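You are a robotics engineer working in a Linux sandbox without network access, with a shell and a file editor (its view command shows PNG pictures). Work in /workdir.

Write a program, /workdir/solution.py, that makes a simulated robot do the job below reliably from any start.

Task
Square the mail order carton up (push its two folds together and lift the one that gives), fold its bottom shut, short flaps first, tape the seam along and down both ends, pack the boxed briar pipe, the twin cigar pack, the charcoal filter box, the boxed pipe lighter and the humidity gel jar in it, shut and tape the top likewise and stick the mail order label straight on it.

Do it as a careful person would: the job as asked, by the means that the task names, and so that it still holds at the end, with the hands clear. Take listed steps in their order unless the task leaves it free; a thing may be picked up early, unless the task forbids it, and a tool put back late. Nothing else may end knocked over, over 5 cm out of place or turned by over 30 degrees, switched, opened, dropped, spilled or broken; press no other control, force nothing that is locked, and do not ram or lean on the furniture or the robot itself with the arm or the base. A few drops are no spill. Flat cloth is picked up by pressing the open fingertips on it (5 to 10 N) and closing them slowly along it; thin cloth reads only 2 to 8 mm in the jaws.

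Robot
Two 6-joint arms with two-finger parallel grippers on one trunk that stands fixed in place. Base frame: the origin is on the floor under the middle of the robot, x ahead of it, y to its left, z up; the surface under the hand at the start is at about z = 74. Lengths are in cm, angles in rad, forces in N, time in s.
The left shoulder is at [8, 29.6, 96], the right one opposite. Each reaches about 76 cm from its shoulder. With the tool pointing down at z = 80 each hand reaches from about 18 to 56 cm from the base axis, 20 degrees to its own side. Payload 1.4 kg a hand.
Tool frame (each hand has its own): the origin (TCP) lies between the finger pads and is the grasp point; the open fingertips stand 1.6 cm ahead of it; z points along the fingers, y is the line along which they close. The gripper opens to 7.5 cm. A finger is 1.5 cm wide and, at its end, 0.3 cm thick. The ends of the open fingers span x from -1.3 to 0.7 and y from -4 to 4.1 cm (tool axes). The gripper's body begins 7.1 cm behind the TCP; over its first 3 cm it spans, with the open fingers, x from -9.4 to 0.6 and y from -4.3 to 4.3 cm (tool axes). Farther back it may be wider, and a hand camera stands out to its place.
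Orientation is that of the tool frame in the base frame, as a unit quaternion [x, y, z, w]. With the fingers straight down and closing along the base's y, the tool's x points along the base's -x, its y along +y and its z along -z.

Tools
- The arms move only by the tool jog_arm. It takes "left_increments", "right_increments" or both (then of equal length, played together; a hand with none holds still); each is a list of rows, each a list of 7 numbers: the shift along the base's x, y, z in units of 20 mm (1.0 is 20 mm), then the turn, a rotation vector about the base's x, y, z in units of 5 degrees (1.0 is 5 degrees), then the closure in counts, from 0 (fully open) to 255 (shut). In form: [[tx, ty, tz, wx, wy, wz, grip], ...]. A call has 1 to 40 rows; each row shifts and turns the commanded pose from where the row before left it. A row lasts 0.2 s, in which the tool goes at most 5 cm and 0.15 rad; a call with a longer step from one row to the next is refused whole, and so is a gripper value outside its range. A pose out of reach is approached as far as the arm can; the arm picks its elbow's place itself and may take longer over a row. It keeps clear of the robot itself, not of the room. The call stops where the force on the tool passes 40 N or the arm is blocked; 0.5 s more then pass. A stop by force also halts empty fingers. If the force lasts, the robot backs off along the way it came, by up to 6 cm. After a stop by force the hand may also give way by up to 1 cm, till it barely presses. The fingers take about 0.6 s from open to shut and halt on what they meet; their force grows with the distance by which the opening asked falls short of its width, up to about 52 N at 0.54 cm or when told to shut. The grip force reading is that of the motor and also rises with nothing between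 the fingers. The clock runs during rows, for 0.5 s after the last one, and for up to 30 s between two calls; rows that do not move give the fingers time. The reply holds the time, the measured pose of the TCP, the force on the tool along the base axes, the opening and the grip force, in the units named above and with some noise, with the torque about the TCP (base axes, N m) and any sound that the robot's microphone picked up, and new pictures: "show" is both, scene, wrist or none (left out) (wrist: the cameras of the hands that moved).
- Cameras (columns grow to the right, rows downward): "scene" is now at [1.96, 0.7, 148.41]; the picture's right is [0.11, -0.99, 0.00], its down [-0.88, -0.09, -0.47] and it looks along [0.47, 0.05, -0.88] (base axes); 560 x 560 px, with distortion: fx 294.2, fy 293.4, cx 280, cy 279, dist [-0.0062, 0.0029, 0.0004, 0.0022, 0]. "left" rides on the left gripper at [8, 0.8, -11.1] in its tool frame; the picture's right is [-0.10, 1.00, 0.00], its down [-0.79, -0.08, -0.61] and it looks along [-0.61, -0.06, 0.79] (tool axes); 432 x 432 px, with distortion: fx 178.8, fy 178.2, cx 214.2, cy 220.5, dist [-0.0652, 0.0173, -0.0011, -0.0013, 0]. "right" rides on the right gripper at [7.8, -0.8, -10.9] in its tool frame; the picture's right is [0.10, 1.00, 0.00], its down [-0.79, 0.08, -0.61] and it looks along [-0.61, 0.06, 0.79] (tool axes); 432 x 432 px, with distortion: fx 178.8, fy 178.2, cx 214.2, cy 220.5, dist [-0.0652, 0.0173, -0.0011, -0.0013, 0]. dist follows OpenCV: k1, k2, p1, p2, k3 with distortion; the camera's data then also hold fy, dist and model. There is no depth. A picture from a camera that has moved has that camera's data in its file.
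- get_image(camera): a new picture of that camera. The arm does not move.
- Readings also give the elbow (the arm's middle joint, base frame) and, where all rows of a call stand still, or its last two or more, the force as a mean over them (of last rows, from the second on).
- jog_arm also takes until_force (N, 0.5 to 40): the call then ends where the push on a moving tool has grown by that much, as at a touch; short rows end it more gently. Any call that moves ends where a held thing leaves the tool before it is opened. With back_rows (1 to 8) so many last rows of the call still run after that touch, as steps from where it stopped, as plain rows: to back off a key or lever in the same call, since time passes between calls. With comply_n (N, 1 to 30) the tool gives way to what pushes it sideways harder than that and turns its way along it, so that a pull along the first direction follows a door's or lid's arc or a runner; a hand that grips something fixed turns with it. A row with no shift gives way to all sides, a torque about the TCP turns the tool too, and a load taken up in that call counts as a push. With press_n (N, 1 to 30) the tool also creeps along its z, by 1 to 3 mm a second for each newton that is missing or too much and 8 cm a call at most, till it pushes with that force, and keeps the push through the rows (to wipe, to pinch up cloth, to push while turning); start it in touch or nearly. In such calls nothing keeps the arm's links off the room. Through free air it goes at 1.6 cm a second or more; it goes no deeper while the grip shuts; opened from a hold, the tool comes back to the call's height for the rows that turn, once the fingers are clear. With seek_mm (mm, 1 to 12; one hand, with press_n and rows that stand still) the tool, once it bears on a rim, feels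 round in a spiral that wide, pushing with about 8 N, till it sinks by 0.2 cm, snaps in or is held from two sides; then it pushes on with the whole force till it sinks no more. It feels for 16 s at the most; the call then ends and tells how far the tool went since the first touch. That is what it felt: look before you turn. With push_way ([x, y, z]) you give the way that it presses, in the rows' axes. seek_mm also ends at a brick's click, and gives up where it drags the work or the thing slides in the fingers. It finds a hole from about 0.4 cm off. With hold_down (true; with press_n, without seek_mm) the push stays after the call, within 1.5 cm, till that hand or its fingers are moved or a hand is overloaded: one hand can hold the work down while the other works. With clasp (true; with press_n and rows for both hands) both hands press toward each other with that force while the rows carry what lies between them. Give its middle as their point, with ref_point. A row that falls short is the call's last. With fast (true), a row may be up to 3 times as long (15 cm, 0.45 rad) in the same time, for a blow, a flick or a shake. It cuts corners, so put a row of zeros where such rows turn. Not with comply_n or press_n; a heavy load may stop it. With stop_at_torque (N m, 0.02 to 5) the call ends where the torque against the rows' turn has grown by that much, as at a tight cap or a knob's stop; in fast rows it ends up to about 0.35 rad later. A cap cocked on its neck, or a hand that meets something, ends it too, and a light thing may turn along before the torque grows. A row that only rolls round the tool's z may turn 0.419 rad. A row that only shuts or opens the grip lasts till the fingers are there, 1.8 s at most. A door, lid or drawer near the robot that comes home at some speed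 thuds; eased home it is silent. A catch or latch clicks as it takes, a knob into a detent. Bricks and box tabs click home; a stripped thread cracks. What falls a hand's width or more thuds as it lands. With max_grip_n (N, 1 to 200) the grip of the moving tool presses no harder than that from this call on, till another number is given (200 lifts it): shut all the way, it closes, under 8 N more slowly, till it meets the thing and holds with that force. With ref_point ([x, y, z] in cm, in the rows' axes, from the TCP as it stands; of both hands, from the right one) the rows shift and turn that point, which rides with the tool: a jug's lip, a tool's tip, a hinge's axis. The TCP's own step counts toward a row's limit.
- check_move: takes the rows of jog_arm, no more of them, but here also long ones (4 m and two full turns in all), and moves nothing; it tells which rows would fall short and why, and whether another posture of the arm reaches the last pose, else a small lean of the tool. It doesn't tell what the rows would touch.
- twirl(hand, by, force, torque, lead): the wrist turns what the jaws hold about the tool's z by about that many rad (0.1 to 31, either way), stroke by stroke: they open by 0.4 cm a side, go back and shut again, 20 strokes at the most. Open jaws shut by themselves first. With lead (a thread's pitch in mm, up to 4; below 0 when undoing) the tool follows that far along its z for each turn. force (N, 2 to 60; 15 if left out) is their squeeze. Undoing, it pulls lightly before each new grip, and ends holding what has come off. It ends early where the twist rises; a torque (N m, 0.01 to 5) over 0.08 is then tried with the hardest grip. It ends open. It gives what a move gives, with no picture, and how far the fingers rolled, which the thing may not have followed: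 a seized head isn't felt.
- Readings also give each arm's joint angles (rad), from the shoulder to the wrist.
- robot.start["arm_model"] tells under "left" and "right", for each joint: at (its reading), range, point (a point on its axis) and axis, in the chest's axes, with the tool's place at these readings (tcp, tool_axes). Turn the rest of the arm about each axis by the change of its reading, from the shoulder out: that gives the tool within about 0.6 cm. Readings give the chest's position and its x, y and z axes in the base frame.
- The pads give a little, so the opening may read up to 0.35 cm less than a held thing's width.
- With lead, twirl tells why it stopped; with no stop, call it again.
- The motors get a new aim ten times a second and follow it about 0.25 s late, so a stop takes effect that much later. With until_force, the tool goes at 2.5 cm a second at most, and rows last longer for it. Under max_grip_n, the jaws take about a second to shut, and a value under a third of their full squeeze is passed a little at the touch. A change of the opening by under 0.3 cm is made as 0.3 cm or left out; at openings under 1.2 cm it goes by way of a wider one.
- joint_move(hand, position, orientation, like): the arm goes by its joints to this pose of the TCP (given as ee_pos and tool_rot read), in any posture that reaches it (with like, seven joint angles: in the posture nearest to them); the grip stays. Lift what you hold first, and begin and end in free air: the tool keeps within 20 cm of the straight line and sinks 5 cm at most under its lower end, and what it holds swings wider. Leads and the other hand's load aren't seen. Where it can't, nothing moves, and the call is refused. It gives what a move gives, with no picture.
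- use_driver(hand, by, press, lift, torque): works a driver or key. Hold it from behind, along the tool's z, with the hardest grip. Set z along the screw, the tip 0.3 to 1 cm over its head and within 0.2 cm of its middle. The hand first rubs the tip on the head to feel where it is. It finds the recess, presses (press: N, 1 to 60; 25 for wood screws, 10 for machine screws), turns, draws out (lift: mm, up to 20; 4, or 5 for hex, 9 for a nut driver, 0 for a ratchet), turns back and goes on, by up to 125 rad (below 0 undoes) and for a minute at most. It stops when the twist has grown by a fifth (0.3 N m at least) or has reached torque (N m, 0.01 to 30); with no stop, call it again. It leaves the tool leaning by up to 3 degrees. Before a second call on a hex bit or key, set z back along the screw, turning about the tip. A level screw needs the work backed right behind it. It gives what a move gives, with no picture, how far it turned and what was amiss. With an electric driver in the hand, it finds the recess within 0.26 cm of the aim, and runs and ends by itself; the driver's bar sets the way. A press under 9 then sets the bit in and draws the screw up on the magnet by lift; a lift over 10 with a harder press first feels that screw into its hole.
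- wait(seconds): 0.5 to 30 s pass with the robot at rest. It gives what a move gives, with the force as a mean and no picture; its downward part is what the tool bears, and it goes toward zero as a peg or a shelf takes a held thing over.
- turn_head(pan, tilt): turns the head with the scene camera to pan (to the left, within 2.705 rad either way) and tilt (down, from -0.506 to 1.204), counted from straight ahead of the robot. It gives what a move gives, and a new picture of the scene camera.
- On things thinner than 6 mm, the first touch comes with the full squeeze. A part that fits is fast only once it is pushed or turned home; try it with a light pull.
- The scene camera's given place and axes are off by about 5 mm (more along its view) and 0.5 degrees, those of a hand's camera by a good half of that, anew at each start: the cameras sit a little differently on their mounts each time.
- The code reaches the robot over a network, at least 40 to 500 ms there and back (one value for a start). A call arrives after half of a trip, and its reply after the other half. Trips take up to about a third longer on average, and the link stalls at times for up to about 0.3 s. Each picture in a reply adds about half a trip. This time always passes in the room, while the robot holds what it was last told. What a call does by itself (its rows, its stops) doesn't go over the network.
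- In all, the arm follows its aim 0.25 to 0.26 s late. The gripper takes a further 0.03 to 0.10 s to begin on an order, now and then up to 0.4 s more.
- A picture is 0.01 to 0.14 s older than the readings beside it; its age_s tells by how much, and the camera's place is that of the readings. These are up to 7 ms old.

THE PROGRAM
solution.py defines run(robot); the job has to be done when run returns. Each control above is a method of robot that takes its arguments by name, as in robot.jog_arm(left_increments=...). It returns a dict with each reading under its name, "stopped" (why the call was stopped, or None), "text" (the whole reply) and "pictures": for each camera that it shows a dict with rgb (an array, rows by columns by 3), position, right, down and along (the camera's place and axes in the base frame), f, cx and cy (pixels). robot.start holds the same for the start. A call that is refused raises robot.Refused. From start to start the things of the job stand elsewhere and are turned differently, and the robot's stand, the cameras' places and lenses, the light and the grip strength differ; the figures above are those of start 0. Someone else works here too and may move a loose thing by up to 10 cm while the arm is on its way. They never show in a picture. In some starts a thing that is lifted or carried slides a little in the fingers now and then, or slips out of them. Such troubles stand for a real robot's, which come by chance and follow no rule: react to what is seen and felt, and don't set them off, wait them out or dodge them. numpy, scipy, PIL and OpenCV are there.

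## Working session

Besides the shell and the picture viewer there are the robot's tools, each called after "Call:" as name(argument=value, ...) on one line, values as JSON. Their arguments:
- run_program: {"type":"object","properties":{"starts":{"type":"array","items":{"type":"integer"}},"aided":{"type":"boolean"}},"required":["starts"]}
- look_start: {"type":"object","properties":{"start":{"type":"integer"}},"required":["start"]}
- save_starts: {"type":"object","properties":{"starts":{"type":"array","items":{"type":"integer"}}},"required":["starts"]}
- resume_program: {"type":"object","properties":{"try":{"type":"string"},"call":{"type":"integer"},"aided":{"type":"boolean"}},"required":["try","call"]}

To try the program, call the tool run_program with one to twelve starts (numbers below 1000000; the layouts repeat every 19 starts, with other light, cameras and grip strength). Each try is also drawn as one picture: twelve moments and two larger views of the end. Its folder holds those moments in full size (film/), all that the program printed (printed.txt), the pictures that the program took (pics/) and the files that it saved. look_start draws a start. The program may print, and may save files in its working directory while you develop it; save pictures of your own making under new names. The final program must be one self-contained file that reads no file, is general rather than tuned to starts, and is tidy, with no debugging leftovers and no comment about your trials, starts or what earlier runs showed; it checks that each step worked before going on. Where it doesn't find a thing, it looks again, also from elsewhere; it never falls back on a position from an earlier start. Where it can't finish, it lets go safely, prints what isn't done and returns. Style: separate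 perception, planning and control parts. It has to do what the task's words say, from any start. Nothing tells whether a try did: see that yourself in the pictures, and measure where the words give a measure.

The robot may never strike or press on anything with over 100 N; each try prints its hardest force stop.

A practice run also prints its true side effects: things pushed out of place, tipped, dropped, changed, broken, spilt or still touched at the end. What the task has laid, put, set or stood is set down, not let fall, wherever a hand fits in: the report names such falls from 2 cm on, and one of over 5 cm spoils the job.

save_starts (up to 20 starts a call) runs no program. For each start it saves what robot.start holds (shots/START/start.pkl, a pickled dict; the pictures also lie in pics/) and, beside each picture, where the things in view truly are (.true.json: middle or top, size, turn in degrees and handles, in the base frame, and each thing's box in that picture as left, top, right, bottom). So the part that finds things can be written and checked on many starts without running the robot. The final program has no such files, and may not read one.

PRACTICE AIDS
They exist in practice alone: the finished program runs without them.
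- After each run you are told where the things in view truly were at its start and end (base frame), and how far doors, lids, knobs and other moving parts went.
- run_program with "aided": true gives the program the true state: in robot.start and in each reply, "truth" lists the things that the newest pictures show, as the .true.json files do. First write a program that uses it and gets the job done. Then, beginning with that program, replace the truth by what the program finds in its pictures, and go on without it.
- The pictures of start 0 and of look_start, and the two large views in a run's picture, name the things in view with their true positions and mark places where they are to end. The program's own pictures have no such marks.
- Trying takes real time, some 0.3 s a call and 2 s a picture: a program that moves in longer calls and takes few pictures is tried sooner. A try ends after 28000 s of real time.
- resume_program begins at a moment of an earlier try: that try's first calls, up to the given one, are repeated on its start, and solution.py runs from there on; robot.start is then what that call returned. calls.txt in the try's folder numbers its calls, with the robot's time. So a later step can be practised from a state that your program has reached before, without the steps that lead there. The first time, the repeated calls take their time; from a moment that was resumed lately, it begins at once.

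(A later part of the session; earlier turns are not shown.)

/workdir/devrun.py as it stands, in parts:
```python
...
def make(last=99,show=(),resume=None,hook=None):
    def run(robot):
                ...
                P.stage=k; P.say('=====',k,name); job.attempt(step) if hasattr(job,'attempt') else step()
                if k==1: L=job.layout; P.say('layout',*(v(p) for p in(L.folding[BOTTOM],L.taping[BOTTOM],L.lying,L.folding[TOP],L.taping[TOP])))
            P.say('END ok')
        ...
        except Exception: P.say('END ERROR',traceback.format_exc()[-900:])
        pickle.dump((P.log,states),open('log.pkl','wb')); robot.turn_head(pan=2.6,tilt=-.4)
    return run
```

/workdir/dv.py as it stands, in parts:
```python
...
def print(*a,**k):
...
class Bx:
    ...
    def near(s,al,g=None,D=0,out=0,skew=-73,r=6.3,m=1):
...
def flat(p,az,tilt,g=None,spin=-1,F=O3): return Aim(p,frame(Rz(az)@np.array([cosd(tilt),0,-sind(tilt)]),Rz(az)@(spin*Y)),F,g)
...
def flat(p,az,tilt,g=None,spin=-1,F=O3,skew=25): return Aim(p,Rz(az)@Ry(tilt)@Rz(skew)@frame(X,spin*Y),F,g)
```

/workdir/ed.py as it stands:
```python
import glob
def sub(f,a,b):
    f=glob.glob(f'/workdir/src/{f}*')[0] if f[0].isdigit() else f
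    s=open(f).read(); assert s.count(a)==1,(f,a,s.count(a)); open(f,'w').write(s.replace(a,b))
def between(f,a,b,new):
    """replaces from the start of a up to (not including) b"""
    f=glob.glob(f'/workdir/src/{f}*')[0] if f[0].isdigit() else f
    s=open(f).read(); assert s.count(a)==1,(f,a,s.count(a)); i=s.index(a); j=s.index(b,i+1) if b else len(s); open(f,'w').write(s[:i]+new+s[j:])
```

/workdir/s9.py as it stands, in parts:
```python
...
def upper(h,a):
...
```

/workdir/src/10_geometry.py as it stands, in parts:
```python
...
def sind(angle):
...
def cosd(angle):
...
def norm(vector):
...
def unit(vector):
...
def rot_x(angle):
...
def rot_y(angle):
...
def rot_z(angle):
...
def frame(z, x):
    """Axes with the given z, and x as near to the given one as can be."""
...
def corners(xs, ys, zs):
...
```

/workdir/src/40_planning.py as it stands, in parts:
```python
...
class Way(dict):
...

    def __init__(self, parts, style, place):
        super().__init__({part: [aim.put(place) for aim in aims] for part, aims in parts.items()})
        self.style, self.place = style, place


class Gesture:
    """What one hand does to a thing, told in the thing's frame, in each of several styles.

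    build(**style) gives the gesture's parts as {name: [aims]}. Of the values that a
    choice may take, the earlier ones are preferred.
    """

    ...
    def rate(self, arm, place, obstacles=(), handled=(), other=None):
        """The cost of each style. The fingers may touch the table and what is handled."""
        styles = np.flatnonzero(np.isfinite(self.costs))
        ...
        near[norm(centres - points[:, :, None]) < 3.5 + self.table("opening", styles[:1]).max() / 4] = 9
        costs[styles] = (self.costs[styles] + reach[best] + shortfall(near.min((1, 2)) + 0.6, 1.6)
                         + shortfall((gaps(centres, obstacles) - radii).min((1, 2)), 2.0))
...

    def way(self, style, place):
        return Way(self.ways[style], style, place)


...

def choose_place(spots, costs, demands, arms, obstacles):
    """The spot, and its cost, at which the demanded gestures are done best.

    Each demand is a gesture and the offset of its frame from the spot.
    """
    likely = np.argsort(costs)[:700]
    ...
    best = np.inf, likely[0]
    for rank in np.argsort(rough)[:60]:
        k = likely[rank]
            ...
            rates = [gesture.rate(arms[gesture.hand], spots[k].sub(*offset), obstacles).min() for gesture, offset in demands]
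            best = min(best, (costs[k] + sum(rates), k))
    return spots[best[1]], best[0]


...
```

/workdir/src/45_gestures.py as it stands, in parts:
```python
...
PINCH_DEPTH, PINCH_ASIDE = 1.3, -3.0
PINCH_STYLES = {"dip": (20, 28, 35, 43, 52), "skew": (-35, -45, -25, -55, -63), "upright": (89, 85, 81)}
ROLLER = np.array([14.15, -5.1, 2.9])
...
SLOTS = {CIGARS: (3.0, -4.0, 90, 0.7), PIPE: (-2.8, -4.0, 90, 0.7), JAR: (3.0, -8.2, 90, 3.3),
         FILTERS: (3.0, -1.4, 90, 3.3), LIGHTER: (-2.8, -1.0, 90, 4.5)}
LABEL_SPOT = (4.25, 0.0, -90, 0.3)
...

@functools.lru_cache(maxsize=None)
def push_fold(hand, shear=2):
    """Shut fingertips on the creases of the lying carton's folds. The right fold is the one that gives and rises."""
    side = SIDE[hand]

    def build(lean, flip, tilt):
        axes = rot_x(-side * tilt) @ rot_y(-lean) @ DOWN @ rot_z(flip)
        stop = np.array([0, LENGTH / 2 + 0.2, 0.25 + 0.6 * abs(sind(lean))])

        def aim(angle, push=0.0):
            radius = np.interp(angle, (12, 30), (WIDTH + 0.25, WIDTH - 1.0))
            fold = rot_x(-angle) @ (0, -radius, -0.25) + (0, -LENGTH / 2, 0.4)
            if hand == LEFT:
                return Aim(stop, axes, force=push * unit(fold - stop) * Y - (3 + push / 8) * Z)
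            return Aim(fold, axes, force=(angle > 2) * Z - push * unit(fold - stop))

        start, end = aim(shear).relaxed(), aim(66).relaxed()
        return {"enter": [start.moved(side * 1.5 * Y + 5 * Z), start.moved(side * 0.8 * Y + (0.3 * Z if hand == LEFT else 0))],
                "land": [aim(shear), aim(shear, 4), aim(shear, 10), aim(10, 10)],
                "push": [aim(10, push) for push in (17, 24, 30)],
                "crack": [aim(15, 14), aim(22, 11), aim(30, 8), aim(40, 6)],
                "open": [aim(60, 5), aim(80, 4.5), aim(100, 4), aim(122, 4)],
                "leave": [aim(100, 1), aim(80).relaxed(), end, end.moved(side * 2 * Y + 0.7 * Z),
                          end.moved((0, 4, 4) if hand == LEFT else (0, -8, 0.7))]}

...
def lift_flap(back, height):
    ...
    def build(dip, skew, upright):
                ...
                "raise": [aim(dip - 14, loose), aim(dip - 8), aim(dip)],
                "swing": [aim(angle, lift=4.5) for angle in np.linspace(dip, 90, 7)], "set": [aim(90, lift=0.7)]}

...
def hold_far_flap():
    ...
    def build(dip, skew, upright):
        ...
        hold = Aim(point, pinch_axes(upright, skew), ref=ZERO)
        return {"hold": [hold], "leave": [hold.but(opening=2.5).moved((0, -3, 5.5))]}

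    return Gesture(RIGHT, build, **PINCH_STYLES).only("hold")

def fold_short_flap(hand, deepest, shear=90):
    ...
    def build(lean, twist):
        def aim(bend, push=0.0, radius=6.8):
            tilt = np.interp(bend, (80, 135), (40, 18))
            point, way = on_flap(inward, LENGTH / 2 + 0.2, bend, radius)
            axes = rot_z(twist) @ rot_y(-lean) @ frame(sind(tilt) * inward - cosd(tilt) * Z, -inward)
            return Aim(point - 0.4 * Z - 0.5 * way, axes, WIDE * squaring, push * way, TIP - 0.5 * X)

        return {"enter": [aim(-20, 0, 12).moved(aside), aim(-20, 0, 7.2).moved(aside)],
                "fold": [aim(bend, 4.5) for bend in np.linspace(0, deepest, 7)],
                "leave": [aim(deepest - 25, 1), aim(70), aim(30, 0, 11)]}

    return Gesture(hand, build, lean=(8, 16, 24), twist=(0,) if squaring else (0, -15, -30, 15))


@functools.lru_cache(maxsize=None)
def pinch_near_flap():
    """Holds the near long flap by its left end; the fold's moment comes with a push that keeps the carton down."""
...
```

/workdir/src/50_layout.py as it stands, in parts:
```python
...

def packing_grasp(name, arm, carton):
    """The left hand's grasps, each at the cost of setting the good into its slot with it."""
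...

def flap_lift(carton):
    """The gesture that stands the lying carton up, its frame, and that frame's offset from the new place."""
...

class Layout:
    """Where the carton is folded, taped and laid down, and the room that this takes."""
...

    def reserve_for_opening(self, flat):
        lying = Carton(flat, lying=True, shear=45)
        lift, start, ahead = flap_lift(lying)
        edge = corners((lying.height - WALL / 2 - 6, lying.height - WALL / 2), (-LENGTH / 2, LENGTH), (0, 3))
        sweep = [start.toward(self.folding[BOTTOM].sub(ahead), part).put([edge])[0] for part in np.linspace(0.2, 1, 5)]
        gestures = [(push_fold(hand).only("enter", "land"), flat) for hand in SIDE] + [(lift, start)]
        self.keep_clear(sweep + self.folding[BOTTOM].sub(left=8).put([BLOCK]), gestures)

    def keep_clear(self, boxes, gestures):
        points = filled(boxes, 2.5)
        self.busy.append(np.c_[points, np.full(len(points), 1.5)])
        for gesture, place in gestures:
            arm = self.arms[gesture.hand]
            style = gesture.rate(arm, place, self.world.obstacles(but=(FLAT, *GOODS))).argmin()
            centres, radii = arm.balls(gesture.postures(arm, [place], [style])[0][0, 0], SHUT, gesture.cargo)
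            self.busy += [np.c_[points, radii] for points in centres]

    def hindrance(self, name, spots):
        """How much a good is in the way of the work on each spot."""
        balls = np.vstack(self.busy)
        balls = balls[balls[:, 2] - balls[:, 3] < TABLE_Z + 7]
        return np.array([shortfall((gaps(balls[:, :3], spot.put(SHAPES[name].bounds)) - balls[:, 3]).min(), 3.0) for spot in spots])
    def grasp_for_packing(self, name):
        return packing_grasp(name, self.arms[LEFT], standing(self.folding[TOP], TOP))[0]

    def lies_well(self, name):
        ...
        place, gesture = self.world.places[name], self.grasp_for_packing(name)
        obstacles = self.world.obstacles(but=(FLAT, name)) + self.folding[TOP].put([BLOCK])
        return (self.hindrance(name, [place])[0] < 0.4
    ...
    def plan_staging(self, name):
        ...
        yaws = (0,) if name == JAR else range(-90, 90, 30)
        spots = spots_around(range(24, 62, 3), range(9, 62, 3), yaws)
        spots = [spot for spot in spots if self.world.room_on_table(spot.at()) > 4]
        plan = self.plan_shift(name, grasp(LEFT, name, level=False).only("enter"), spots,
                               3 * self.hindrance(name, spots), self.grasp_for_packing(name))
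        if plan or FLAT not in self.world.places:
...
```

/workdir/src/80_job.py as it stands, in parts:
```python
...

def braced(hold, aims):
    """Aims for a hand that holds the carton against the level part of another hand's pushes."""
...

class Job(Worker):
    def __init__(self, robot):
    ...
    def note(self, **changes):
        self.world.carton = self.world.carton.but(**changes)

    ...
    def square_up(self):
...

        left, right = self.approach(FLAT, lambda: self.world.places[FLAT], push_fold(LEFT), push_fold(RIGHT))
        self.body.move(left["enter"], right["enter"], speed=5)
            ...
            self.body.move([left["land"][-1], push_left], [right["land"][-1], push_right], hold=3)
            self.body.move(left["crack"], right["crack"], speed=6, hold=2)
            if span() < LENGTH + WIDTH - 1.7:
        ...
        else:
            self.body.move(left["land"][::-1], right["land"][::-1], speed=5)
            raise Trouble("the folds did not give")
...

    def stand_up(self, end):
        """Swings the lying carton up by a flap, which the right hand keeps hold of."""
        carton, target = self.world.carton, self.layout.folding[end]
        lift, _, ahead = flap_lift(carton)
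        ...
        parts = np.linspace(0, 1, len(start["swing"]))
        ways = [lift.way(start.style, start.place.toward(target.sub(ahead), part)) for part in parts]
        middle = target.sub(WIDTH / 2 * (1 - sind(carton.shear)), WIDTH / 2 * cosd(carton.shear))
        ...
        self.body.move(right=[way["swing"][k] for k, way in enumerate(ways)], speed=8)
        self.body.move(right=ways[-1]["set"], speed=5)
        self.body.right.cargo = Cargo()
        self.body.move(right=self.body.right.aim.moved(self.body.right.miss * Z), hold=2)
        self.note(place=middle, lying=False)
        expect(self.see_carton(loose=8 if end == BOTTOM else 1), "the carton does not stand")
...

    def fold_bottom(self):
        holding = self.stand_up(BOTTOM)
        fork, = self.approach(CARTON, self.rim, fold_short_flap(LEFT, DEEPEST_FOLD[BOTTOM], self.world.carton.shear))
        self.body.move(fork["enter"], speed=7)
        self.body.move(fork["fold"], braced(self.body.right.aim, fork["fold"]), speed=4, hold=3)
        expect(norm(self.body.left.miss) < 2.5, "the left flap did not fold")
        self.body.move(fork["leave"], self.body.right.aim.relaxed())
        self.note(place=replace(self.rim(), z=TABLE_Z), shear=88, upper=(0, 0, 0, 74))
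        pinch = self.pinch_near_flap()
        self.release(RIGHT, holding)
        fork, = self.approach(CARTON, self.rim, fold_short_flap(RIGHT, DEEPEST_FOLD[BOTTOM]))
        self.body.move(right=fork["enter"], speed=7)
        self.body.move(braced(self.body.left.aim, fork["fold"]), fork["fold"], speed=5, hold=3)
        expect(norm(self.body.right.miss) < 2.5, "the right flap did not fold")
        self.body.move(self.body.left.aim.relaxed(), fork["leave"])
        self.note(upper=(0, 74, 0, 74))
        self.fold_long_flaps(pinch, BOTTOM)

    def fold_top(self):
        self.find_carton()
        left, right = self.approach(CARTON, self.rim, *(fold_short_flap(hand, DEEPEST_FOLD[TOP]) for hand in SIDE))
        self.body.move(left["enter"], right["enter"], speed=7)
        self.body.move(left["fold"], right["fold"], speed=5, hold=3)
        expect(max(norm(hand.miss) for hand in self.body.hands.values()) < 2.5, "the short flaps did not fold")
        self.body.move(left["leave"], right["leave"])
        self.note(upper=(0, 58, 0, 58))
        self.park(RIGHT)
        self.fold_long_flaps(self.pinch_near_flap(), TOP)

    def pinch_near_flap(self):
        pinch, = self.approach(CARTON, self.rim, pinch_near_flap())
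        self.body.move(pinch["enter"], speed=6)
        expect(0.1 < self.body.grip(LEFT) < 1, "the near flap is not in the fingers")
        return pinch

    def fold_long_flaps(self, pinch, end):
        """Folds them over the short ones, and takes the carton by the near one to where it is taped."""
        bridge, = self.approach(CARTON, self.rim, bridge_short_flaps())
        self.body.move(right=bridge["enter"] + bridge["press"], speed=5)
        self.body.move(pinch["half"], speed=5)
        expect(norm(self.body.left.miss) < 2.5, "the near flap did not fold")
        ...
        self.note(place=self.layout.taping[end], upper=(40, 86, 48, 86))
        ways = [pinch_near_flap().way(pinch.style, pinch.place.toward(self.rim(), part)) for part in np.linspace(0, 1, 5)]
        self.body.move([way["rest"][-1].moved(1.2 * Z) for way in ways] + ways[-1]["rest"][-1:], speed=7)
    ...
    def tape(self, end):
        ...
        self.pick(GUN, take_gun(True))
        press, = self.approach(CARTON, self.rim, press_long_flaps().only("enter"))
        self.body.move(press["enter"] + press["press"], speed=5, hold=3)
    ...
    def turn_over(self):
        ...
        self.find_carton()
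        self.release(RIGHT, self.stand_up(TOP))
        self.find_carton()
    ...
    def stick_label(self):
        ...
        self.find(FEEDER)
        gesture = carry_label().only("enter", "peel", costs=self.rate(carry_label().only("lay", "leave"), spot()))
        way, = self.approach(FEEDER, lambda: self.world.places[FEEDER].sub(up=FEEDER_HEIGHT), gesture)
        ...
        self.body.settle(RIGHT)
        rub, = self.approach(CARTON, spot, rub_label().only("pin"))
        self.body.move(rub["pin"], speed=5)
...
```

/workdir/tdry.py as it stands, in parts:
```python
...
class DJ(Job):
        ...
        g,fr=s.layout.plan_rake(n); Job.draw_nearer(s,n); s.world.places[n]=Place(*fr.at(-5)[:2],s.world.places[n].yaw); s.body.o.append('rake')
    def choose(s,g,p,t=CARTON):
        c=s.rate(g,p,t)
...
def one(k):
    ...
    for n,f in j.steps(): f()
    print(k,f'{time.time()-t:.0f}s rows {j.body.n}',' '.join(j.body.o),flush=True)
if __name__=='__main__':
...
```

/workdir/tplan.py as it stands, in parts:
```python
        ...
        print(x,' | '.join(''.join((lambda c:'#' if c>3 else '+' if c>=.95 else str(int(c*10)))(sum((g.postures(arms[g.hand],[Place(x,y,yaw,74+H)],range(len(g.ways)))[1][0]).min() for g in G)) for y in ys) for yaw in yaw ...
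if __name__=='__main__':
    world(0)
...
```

View /workdir/v/a.png

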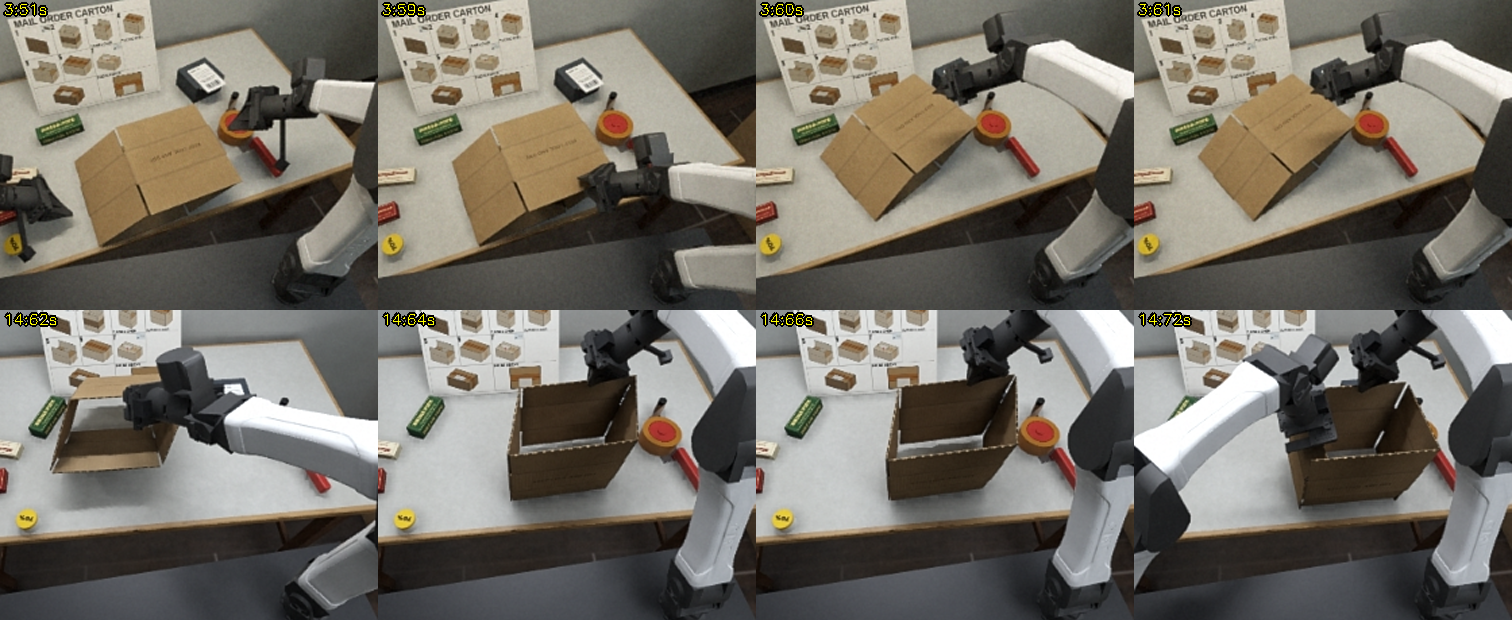

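```bash
cd /workdir && python3 - <<'EOF'
from ed import *
sub('devrun.py',"; robot.turn_head(pan=2.6,tilt=-.4)","")
sub('40','''        costs[styles] = (self.costs''','''        near[np.cumsum(norm(self.table("force", styles)), 1) > 0] = 9
        costs[styles] = (self.costs''')
sub('40','''The fingers may touch the table and what is handled."""''','''The fingers may touch the table and what is handled, which yields once pushed."""''')
EOF
cat > tcost.py <<'EOF'
from tplan import *
ch=lambda c:'#' if c>3 else '+' if c>=.95 else str(int(c*10))
def tab(name,f,yaws,xs=(46,42,38,34),ys=range(8,-26,-3)):
    print(name,yaws)
    for x in xs: print(x,' | '.join(''.join(ch(f(Place(x,y,yaw))) for y in ys) for yaw in yaws))
def G(g,off): return lambda p:g.rate(arms[g.hand],p.sub(*off),[PLATE]).min()
if __name__=='__main__':
    Y5=(-10,0,10,20,30)
    for n in(JAR,CIGARS): tab(n,lambda p:packing_grasp(n,arms[LEFT],standing(p,TOP))[0].costs.min(),Y5,xs=(46,38))
    for H in(10.3,18.7):
      for n,g in dict(hold=hold_far_flap(),pinch=pinch_near_flap(),bridge=bridge_short_flaps(),ramp=draw_far_flap()).items(): tab(f'{n}{H}',G(g,(0,0,0,H)),Y5,xs=(46,40,34))
EOF
python3 tcost.py
```

```text
gel jar (-10, 0, 10, 20, 30)
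46 5888+####### | 3488+####### | 3358+####### | 3336+####### | 3334+#######
38 3333378+#### | 3333348##### | 3333337##### | 3333335##### | 3333334#####
cigar pack (-10, 0, 10, 20, 30)
46 ############ | +++++####### | +++89++##### | 444369++#### | 113336++####
38 ++++++++#### | ++87676++### | 65322336++## | 21111235++## | 111112347++#
hold10.3 (-10, 0, 10, 20, 30)
46 000000000000 | 100000000000 | 321110000001 | ######532123 | ########++++
40 000000000000 | 000000000000 | 000000000000 | 110000000001 | ##+200001138
34 000000000000 | 000000000000 | 000000000000 | 000000000000 | 000000000015
pinch10.3 (-10, 0, 10, 20, 30)
46 #########+++ | ####++++6310 | #+++86200000 | +78320000000 | +76200000000
40 #######+++95 | ###+++873100 | #++683100000 | 47++63100000 | +++++8776521
34 #####++++842 | ##+8+7830000 | +438++630000 | ######++++++ | ############
bridge10.3 (-10, 0, 10, 20, 30)
46 000000000000 | 100000000000 | +10000000000 | ##300000017+ | ####736++###
40 000000000000 | 000000000000 | 000000000000 | 000000000003 | 2000000004++
34 000000000000 | 000000000000 | 000000000000 | 000000000000 | 00000000003+
ramp10.3 (-10, 0, 10, 20, 30)
46 000000000000 | 000000000000 | 100000000000 | #41000000000 | ##+200000014
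40 000000000000 | 000000000000 | 000000000000 | 000000000000 | 100000000004
34 000000000000 | 000000000000 | 000000000000 | 000000000000 | 000000000004
hold18.7 (-10, 0, 10, 20, 30)
46 100000000001 | 1111111116++ | ############ | ############ | ############
40 000000000000 | 000000000001 | 111000001124 | #+55776567++ | #######+++++
34 000000000000 | 000000000000 | 000000000001 | 100000000113 | 742211122359
pinch18.7 (-10, 0, 10, 20, 30)
46 #########+++ | #####+++6310 | ##+++6200000 | ++8300000000 | 610000000000
40 #######+++95 | ####+++73100 | #+++83000000 | +77200000000 | 820000000000
34 ######+++842 | ###+++830000 | #++861000000 | +67200000000 | +54000000000
bridge18.7 (-10, 0, 10, 20, 30)
46 #71000000000 | ##8100000000 | ####421004+# | ############ | ############
40 000000000000 | 000000000000 | 400000000008 | #+1000002++# | ###746++####
34 000000000000 | 000000000000 | 000000000002 | 0000000001++ | 20000002++##
ramp18.7 (-10, 0, 10, 20, 30)
46 200000000000 | #41000000000 | ##+421000000 | #####+300000 | ######310014
40 000000000000 | 000000000000 | 100000000000 | +31000000000 | ##+100000004
34 000000000000 | 000000000000 | 000000000000 | 000000000000 | 100000000004
```

```bash
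cd /workdir && python3 - <<'EOF'
from ed import *
# --- planning
sub('40','''    def way(self, style, place):''','''    def swept(self, arm, place, style):
        """Centres and radii of the balls of all rated postures."""
        centres, radii = arm.balls(self.postures(arm, [place], [style])[0][0, 0], SHUT, self.cargo)
        return centres.reshape(-1, 3), np.tile(radii, len(centres))

    def way(self, style, place):''')
sub('40','def choose_place(spots, costs, demands, arms, obstacles):','def choose_place(spots, costs, demands, arms, obstacles, extra=None):')
sub('40','''from the spot.
''','''from the spot; extra(spot) is a further cost.
''')
sub('40','np.argsort(rough)[:60]','np.argsort(rough)[:160]')
sub('40','(costs[k] + sum(rates), k)','(costs[k] + sum(rates) + (extra(spots[k]) if extra else 0), k)')
sub('40','''    def __init__(self, parts, style, place):
        super().__init__({part: [aim.put(place) for aim in aims] for part, aims in parts.items()})
        self.style, self.place = style, place
''','''    def __init__(self, parts, style, place):
        super().__init__({part: [aim.put(place) for aim in aims] for part, aims in parts.items()})
        self.parts, self.style, self.place = parts, style, place

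    def at(self, place):
        return Way(self.parts, self.style, place)

    def gliding(self, part, place):
        """The last aim of a part, as it rides with the thing to another place."""
        return [self.parts[part][-1].put(self.place.toward(place, share)) for share in np.linspace(0, 1, 5)]
''')
# --- gestures
sub('45','''            fold = rot_x(-angle) @ (0, -radius, -0.25) + (0, -LENGTH / 2, 0.4)''','''            fold = rot_x(-angle) @ (0, -radius, -0.3) + (0, -LENGTH / 2, stop[2] + 0.3)''')
sub('45','def push_fold(hand, shear=2):','def push_fold(hand):')
between('45','''            return Aim(fold, axes, force=(angle > 2)''','''                "crack"''','''            return Aim(fold, axes, force=(Z if angle else -Z) - push * unit(fold - stop))

        start, end = aim(0).relaxed(), aim(66).relaxed()
        return {"enter": [start.moved(side * 1.5 * Y + 5 * Z), start.moved(side * 0.8 * Y + Z)],
                "land": [aim(0).moved(side * 0.6 * Y), aim(0, 4), aim(0, 11)],
                "carry": [aim(8, 11).but(force=aim(8, 11).force * (1, 1, hand == RIGHT))],
                "push": [aim(10, push) for push in (19, 25, 31)],
''')
sub('45','"dip": (20, 28, 35, 43, 52)','"dip": (20, 28, 35, 40)')
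sub('45','''"set": [aim(90, lift=0.7)]}''','''"set": [aim(90)]}''')
sub('45','''        return {"hold": [hold], "leave": [hold.but(opening=2.5).moved((0, -3, 5.5))]}

    return Gesture(RIGHT, build, **PINCH_STYLES).only("hold")''','''        above = hold.but(opening=3.5).moved((0, -2, 5))
        return {"enter": [above, hold.but(opening=3.5)], "hold": [hold], "leave": [above]}

    return Gesture(RIGHT, build, **PINCH_STYLES).only("hold")''')
between('45','''        def aim(bend, push=0.0, radius=6.8):''','''    return Gesture(hand, build, lean=(8, 16''','''        def aim(bend, push=0.0, radius=6.8):
            tilt, fork = np.interp(bend, (80, 135), (40, 18)), squaring and bend <= 0
            point, way = on_flap(inward, LENGTH / 2 + 0.2, bend, radius)
            point += squaring * np.interp(bend, (0, 20, 50, 90), (0, 4, 4, 0)) * X
            axes = rot_z(twist) @ rot_y(-lean) @ frame(sind(tilt) * inward - cosd(tilt) * Z, -inward)
            return Aim(point - 0.4 * Z - 0.5 * way, axes, WIDE * fork, push * way, TIP - 0.5 * X)

        return {"enter": [aim(-20, 0, 12).moved(aside), aim(-20, 0, 7.2).moved(aside)],
                "fold": [aim(bend, 4.5 if bend else 3) for bend in (0, 20, 45, 75, (75 + deepest) / 2, deepest)],
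                "leave": [aim(deepest - 25, 1), aim(70), aim(30, 0, 11)]}

''')
between('45','@functools.lru_cache(maxsize=None)\ndef carry_label','','''@functools.lru_cache(maxsize=None)
def carry_label():
    """Peels the label off by its free end and lays it down; told in the frame of the label's middle.

    Its glue holds on to the lower finger, so the upper finger pins it down while the jaws open.
    """
    def build(skew):
        def aim(ahead, height, dip, opening=SHUT):
            return Aim(np.array([ahead - 3.6, 0, height]), label_axes(dip, skew), opening)

        def pin(ahead, opening, push=8.0, height=0.3):
            return aim(ahead, height, 93, opening).but(ref=TIP - opening / 2 * Y, force=-push * Z)

        return {"enter": [aim(-4, 2.5, 30, 3.7), aim(0, 0.2, 30, 3.7)],
                "peel": [aim(ahead, height, 35) for ahead, height in ((0.7, 2.3), (1.8, 4.3), (3, 6.3), (4, 8.3), (5, 11.3))],
                "lay": [aim(0, 8, 25), aim(0.4, 4, 33), aim(0, 1.6, 33)],
                "pin": [aim(0.3, 1.2, 65), pin(0.6, SHUT, 0, 1.0), pin(1.8, 1.4, 0, 1.0), pin(1.8, 1.4), pin(3, 4), pin(4, WIDE)],
                "rub": [pin(8.8, WIDE), pin(-1.8, WIDE), pin(-1.8, WIDE, 0)], "leave": [pin(-1.8, WIDE, 0, 4)]}

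    return Gesture(RIGHT, build, skew=(25, 12, 0, 38, -15))


''')
sub('45','LIGHTER: (-2.8, -1.0, 90, 4.5)}','LIGHTER: (-2.8, -2.0, 90, 4.5)}')
# --- layout
between('50','class Layout:','    def reserve_for_opening','''def press_for_taping(arms, rim):
    """The left hand's hold on the long flaps, at the cost of staying clear of the tape gun's run."""
    press, run = press_long_flaps(), run_tape(gun_grip())
    for part, meanwhile in (("press", ("enter", "first wall", "first half")), ("back", ("second half", "second wall", "cut", "leave"))):
        other = run.only(*meanwhile).swept(arms[RIGHT], rim, 0)
        press = press.only("enter", costs=press.only(part).rate(arms[LEFT], rim, other=other))
    return press


class Layout:
    """Where the carton is opened, folded, taped, laid down and packed, and the room that this takes."""

    def __init__(self, world, arms):
        self.world, self.arms = world, arms
        self.folding, self.taping, self.busy = {}, {}, []
        for end in (BOTTOM, TOP):
            rim = (0, 0, 0, standing(ORIGIN, end).height)
            gestures = [hold_far_flap(), pinch_near_flap(), bridge_short_flaps(), draw_far_flap(),
                        *(fold_short_flap(hand, DEEPEST_FOLD[end]) for hand in SIDE)]
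            self.folding[end] = self.reserve(BLOCK, range(0, 31, 5), [(gesture, rim) for gesture in gestures])
            demands = [(gesture, rim) for gesture in (pinch_near_flap().only("rest", "leave"), press_long_flaps(), run_tape(gun_grip()))]
            demands += {BOTTOM: [(tongs(hand).only("enter"), ()) for hand in SIDE],
                        TOP: [(carry_label().only("lay", "rub"), np.add(rim, LABEL_SPOT))]}[end]
            self.taping[end] = self.reserve(BLOCK, range(35, 66, 5), demands,
                                            lambda spot: press_for_taping(arms, spot.sub(*rim)).costs.min())
        lift = flap_lift(Carton(ORIGIN, lying=True, lower=CLOSED))[0]
        self.lying = self.reserve(LYING_BLOCK, range(0, 41, 10), [(tongs(hand).only("lower"), ()) for hand in SIDE] + [(lift, ())])
        self.packing = self.reserve(BLOCK, range(0, 31, 5), [(hold_far_flap(), rim)] + [
            (slot_grasp(name).only("set"), slot) for name, slot in SLOTS.items()])
        self.opening = self.reserve_for_opening(world.places[FLAT])

    def reserve(self, block, yaws, demands, extra=None, support=None, near=None):
        spots, obstacles = spots_around(np.arange(34, 52, 2), np.arange(-24, 13, 2), yaws), self.world.obstacles(but=(FLAT, *GOODS))
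        costs = footing(self.world, spots, [block], obstacles, support=support)
        for name in GOODS:
            costs += [0.15 * (gaps(self.world.places[name].at(), spot.put([block])) < 6) for spot in spots]
        if near:
            costs += [norm(spot.at() - near.at()) / 60 + abs(spot.yaw - near.yaw) / 200 for spot in spots]
        place, _ = choose_place(spots, costs, demands, self.arms, obstacles, extra)
        self.keep_clear(place.put([block]), [(gesture, place.sub(*offset)) for gesture, offset in demands])
        return place

''')
between('50','    def reserve_for_opening','    def hindrance','''    def reserve_for_opening(self, flat):
        lying = Carton(ORIGIN, lying=True, shear=55)
        lift, start, ahead = flap_lift(lying)
        demands = [(push_fold(hand).only("carry", "crack", "open", "leave"), ()) for hand in SIDE] + [(lift, tuple(start))]
        sheet, back = SHAPES[FLAT].bounds, lying.height - WALL / 2
        place = self.reserve(*sheet, range(-30, 21, 5), demands, support=corners((-6, back), (-12, 12), (0,)), near=flat)
        edge = corners((back - 6, back), (-LENGTH / 2, LENGTH), (3, 5))
        sweep = [place.sub(*start).toward(self.folding[BOTTOM].sub(ahead), part).put([edge])[0] for part in np.linspace(0.2, 1, 5)]
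        self.keep_clear(sweep + flat.toward(place, 0.5).put(sheet) + self.folding[BOTTOM].sub(left=7).put([BLOCK]),
                        [(push_fold(hand).only("enter", "land"), flat.toward(place, part)) for hand in SIDE for part in (0, 0.5)])
        return place

    def keep_clear(self, boxes, gestures):
        points = filled(boxes, 2.5)
        self.busy.append(np.c_[points, np.full(len(points), 1.0)])
        for gesture, place in gestures:
            arm = self.arms[gesture.hand]
            style = gesture.rate(arm, place, self.world.obstacles(but=(FLAT, *GOODS))).argmin()
            self.busy.append(np.c_[gesture.swept(arm, place, style)])

''')
between('50','def packing_grasp','def flap_lift','''@functools.lru_cache(maxsize=None)
def slot_grasp(name):
    """The left hand's grasps, each at the cost of fitting the hand into the carton at the good's slot."""
    gesture, carton = grasp(LEFT, name), standing(ORIGIN, TOP)
    balls, rooms = hand_balls(SIDE[LEFT], SHAPES[name].size[1] + 1), []
    for style in range(len(gesture.ways)):
        aims = gesture.way(style, ORIGIN.sub(*SLOTS[name]))["set"]
        rooms.append((gaps(np.array([aim.tcp + balls[:, :3] @ aim.axes.T for aim in aims]), carton.solids) - balls[:, 3]).min())
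    return gesture.only(costs=gesture.costs + shortfall(np.array(rooms) + 0.3, 1.0))


def packing_grasp(name, arm, carton):
    """The grasps with which a good can be set into its slot, and for each how the good is turned there."""
    gesture, slot = grasp(LEFT, name), carton.place.sub(*SLOTS[name])
    turns = np.unique([style["yaw"] for style in gesture.styles])
    costs = np.array([gesture.only("set").rate(arm, slot.sub(yaw=yaw), [PLATE], carton.solids) for yaw in turns])
    return gesture.only("enter", costs=costs.min(0)), turns[costs.argmin(0)]


''')
sub('50','standing(self.folding[TOP], TOP))[0]','standing(self.packing, TOP))[0]')
sub('50','+ self.folding[TOP].put([BLOCK])','+ self.packing.put([BLOCK])')
sub('50','range(9, 62, 3), yaws)','range(9, 58, 3), yaws)')
sub('50','''3 * self.hindrance(name, spots), self''','''3 * self.hindrance(name, spots) + away, self''')
sub('50','''        plan = self.plan_shift(name, grasp(LEFT, name, level''','''        away = [norm(spot.at() - self.world.places[name].at()) / 300 for spot in spots]
        plan = self.plan_shift(name, grasp(LEFT, name, level''')
# --- job
between('80','''        left, right = self.approach(FLAT''','''            self.body.move(left["crack"]''','''        place = self.layout.opening
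        left, right = self.approach(FLAT, lambda: self.world.places[FLAT], *(
            push_fold(hand).only("enter", "land", costs=self.rate(push_fold(hand).only("carry", "open"), place, FLAT)) for hand in SIDE))
        self.body.move(left["enter"] + left["land"], right["enter"] + right["land"], speed=5)
        expect(span() > LENGTH + WIDTH - 1.5, "the fingers have slid over the folds")
        self.body.move(left.gliding("carry", place), right.gliding("carry", place), speed=5)
        left, right, self.world.places[FLAT] = left.at(place), right.at(place), place
        for push_left, push_right in zip(left["push"], right["push"]):
            self.body.move(left["carry"] + [push_left], right["carry"] + [push_right], hold=3)
''')
sub('80','''self.body.move(left["land"][::-1], right["land"][::-1], speed=5)''','''self.body.move(left["land"][::-1], right["land"][::-1], speed=5)''')
sub('80','''    def stand_up(self, end):''','''    def stand_up(self, end, target):''')
sub('80','''carton, target = self.world.carton, self.layout.folding[end]''','''carton = self.world.carton''')
sub('80','''[lift.way(start.style, start.place.toward(target.sub(ahead), part)) for''','''[start.at(start.place.toward(target.sub(ahead), part)) for''')
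sub('80','''        self.body.move(right=ways[-1]["set"], speed=5)
        self.body.right.cargo = Cargo()
        self.body.move(right=self.body.right.aim.moved(self.body.right.miss * Z), hold=2)
''','''        self.body.right.cargo = Cargo()
        self.body.move(right=ways[-1]["set"], speed=5)
''')
between('80','    def fold_bottom','    def pinch_near_flap','''    def fold_bottom(self):
        self.fold(BOTTOM, self.stand_up(BOTTOM, self.layout.folding[BOTTOM]))

    def fold_top(self):
        rim = standing(self.layout.folding[TOP], TOP).rim
        costs = hold_far_flap().rate(self.arms[RIGHT], rim, self.world.obstacles())
        holding, = self.approach(CARTON, self.rim, hold_far_flap().only("enter", costs=costs))
        self.body.move(right=holding["enter"], speed=6)
        expect(0.1 < self.body.grip(RIGHT) < 1, "the far flap is not in the fingers")
        glide = holding.gliding("hold", rim)
        self.body.move(right=[aim.but(force=2 * Z) for aim in glide] + glide[-1:], speed=6)
        self.note(place=self.layout.folding[TOP])
        self.see_carton()
        self.fold(TOP, holding.at(rim))

    def fold(self, end, holding):
        """Folds one end shut, beginning with the far flap in the right hand."""
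        bend = 0.53 * DEEPEST_FOLD[end]
        self.fold_short_flap(fold_short_flap(LEFT, DEEPEST_FOLD[end], self.world.carton.shear if end == BOTTOM else 90))
        self.note(place=replace(self.rim(), z=TABLE_Z), shear=89, upper=(0, 0, 0, bend))
        pinch = self.pinch_near_flap()
        self.release(RIGHT, holding)
        self.fold_short_flap(fold_short_flap(RIGHT, DEEPEST_FOLD[end]))
        self.note(upper=(0, bend, 0, bend))
        self.fold_long_flaps(pinch, end)

    def fold_short_flap(self, gesture):
        """Goes on as the flap gives, and pushes harder where it rubs. The other hand holds the carton."""
        hand, holder = self.body.hands[gesture.hand], self.other(gesture.hand)
        way, = self.approach(CARTON, self.rim, gesture)
        self.body.move(**{hand.name: way["enter"]}, speed=7)
        for aim in way["fold"]:
            for gain in (1, 1.7, 2.4):
                push = gain * aim.force
                self.body.move(**{hand.name: aim.but(force=push), holder.name: holder.aim.but(force=-0.8 * push * (1, 1, 0))}, speed=5)
                lag = (holder.miss - hand.miss) @ unit(push)
                if lag < 1.2:
                    break
            expect(lag < 3, f"the {hand.name} flap did not fold")
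        self.body.move(**{hand.name: way["leave"], holder.name: holder.aim.relaxed()})

''')
between('80','def braced','class Job','')
between('80','''        ways = [pinch_near_flap().way''','''        self.find_carton()
        expect(min(''','''        glide = pinch.gliding("rest", self.rim())
        self.body.move([aim.moved(1.2 * Z) for aim in glide] + glide[-1:], speed=7)
        self.release(LEFT, pinch.at(self.rim()))
''')
sub('80','press_long_flaps().only("enter"))','press_for_taping(self.arms, self.rim()))')
sub('80','self.stand_up(TOP))','self.stand_up(TOP, self.layout.packing))')
sub('80','carry_label().only("lay", "leave")','carry_label().only("lay", "rub")')
between('80','''        rub, = self.approach''','''        self.find_carton()

    def return_gun''','''        for aim in way["pin"]:
            self.body.move(right=aim, speed=3, hold=1)
        self.body.move(right=way["rub"] + way["leave"], speed=5)
''')
sub('devrun.py','(L.folding[BOTTOM],L.taping[BOTTOM],L.lying,L.folding','(L.opening,L.folding[BOTTOM],L.taping[BOTTOM],L.lying,L.packing,L.folding')
sub('tdry.py',"f'{time.time()-t:.0f}s rows {j.body.n}'","f'{time.time()-t:.0f}s',*('(%.0f,%.0f,%.0f)'%tuple(p) for L in[j.layout] for p in(L.opening,L.folding[BOTTOM],L.taping[BOTTOM],L.lying,L.packing,L.folding[TOP],L.taping[TOP]))")
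sub('tdry.py',"    def choose(s","    def shift(s,n,g,p): s.body.o.append(n[0]+g.hand[0].upper()); Job.shift(s,n,g,p)\n    def choose(s")
EOF
python3 -c "
from lib import *
print(label_axes(93,25))"
export OMP_NUM_THREADS=1; timeout 570 python3 tdry.py 'range(19)' 1.8 | cut -c1-330
```

```text
[[-0.02 -1.   -0.05]
 [-0.91  0.    0.42]
 [-0.42  0.05 -0.91]]
1 34s (42,-4,-20) (34,-18,0) (34,-18,40) (50,-14,10) (34,-2,15) (40,-16,10) (44,-14,45) gL fL cL pL stand_up79:obs0.1 stand_up80:obs-0.5 stick_lab230:obs-1.2 stick_lab231:obs-1.2 stick_lab232:obs-0.1
0 38s (40,0,-15) (34,-14,10) (36,-14,40) (48,0,0) (34,0,30) (40,-16,10) (44,-14,45) fL pL stand_up79:obs-0.4 stand_up80:obs-1.3 tR stick_lab230:obs-1.2 stick_lab231:obs-1.2 stick_lab232:obs-0.1
2 28s (48,4,0) (44,-14,5) (48,-4,50) (50,-8,10) (44,8,0) (46,-20,10) (50,-10,60) gL cL fL pL tR tape178l=1.9 stick_lab230:obs-1.4 stick_lab231:obs-1.4 stick_lab232:obs-0.2 tR
3 37s (42,4,-15) (36,-14,10) (42,-10,50) (48,6,0) (34,10,5) (40,-16,10) (50,-6,60) fL pL square_up53r=3.4 stand_up80:obs-0.2 tR stick_lab229r=3.3 stick_lab230:obs-1.3 stick_lab231:obs-1.3 stick_lab232:obs-0.1 tR
4 33s (42,-4,-20) (34,-14,10) (34,-16,40) (48,-4,0) (34,2,0) (40,-16,10) (44,-6,45) cL fL stand_up79:obs0.1 stand_up80:obs-0.5 stick_lab230:obs-1.3 stick_lab231:obs-1.3 stick_lab232:obs-0.1
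5 31s (46,-8,10) (42,-16,5) (46,-8,50) (48,-6,0) (40,12,0) (42,-18,5) (50,-8,60) gL fL cL pL tR stick_lab230:obs-1.3 stick_lab231:obs-1.3 stick_lab232:obs-0.1 tR
6 34s (44,0,-15) (38,-20,0) (46,-6,50) (48,-2,0) (42,10,0) (42,-14,10) (48,-8,55) fL rake rake pL draw_near43r=4.4 rake cR cL square_up53r=3.8 square_up53:obs-0.2 square_up55:obs-1.3 square_up57:obs-0.6 tR stick_lab230:obs-1.4 stick_lab231:obs-1.4 stick_lab232:obs-0.2 tR
7 34s (42,2,-15) (38,-12,15) (42,-8,50) (48,-4,0) (36,6,5) (40,-16,10) (48,-8,55) fL cL pL lL stand_up80:obs-0.2 tR stick_lab230:obs-1.4 stick_lab231:obs-1.4 stick_lab232:obs-0.2
8 35s (42,-2,-20) (38,-20,0) (44,-8,50) (46,0,0) (40,10,0) (40,-16,10) (48,-8,55) gL rake pL fR fL stand_up79:obs0.1 stand_up80:obs-0.5 tR stick_lab230:obs-1.4 stick_lab231:obs-1.4 stick_lab232:obs-0.2 tR
9 35s (38,12,5) (34,-14,10) (36,-14,40) (44,10,0) (34,10,0) (38,-14,10) (46,-12,50) cL fL square_up57:obs-0.3 stand_up80:obs0.3 tR stick_lab230:obs-1.4 stick_lab231:obs-1.4 stick_lab232:obs-0.2
10 35s (44,4,-10) (42,-20,0) (48,-10,50) (50,-8,0) (48,10,0) (42,-22,0) (48,-10,55) fL rake cR cL cL cL lR lL lL lL lL pR pR pR pR pR tR turn_over203r=2.8 pack217l=4.0 pack217l=2.4 pack217l=2.3 pack217l=2.6 stick_lab230:obs-1.3 stick_lab231:obs-1.3 stick_lab232:obs-0.1 tR
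11 39s (42,6,-10) (34,-14,10) (36,-14,40) (40,6,0) (34,8,5) (40,-16,10) (48,-8,55) gL pL fL square_up53l=3.0 square_up53:obs-0.0 square_up53:obs-0.0 square_up55:obs-1.6 square_up57:obs-0.2 tR stick_lab230:obs-1.4 stick_lab231:obs-1.4 stick_lab232:obs-0.2 tR
12 37s (42,-4,-20) (34,-10,15) (34,-16,40) (48,-8,0) (34,2,25) (40,-16,10) (42,-8,40) fL cL pL lL stand_up79:obs0.1 stand_up80:obs-0.5 tape191:arms-0.1 tape191:arms-0.0 stick_lab230:obs-1.2 stick_lab231:obs-1.2 stick_lab232:obs-0.1
13 30s (42,4,-15) (34,-14,10) (36,-14,40) (44,8,0) (34,8,0) (34,-20,5) (46,-8,50) fL stand_up80:obs-0.2 stick_lab230:obs-1.4 stick_lab231:obs-1.4 stick_lab232:obs-0.2
14 31s (46,2,-10) (42,-16,5) (46,-8,50) (48,2,0) (42,12,0) (42,-14,10) (50,-8,60) gL lL tR pack217l=1.9 stick_lab230:obs-1.4 stick_lab231:obs-1.4 stick_lab232:obs-0.2 tR
15 34s (44,0,-15) (42,-22,0) (48,-10,50) (50,-14,10) (46,8,0) (42,-22,0) (50,-8,60) fL cR cL lL lL lL lL lL rake rake pR pR pR tR turn_over203r=2.8 pack217l=2.0 stick_lab230:obs-1.4 stick_lab231:obs-1.4 stick_lab232:obs-0.2
16 43s (42,2,-15) (34,-18,0) (42,-10,50) (48,-16,10) (46,12,0) (40,-16,10) (46,-14,50) gL lL cR cL rake rake rake pR pR fL fL fL fL fL stand_up80:obs-0.2 stand_up79r=3.2 pack217l=2.1 pack217l=2.0 pack217l=3.2 stick_lab230:obs-1.2 stick_lab231:obs-1.2 stick_lab232:obs-0.1
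17 43s (44,-6,-25) (34,-14,25) (36,-12,40) (48,-4,0) (36,2,0) (34,-24,0) (50,-4,55) lL gL fL cL pR pR pR pR pR square_up57:obs-1.9 stand_up80:obs0.3 pack217l=4.3 stick_lab229r=32.2 stick_lab230:obs-2.0 stick_lab231:obs-2.0 stick_lab232:obs-0.4 stick_lab233:obs0.2
18 36s (42,2,-10) (36,-14,10) (42,-10,50) (48,-10,20) (38,6,5) (40,-16,10) (48,-10,55) lL gL pL cL fL tR stick_lab230:obs-1.4 stick_lab231:obs-1.4 stick_lab232:obs-0.2 tR
```

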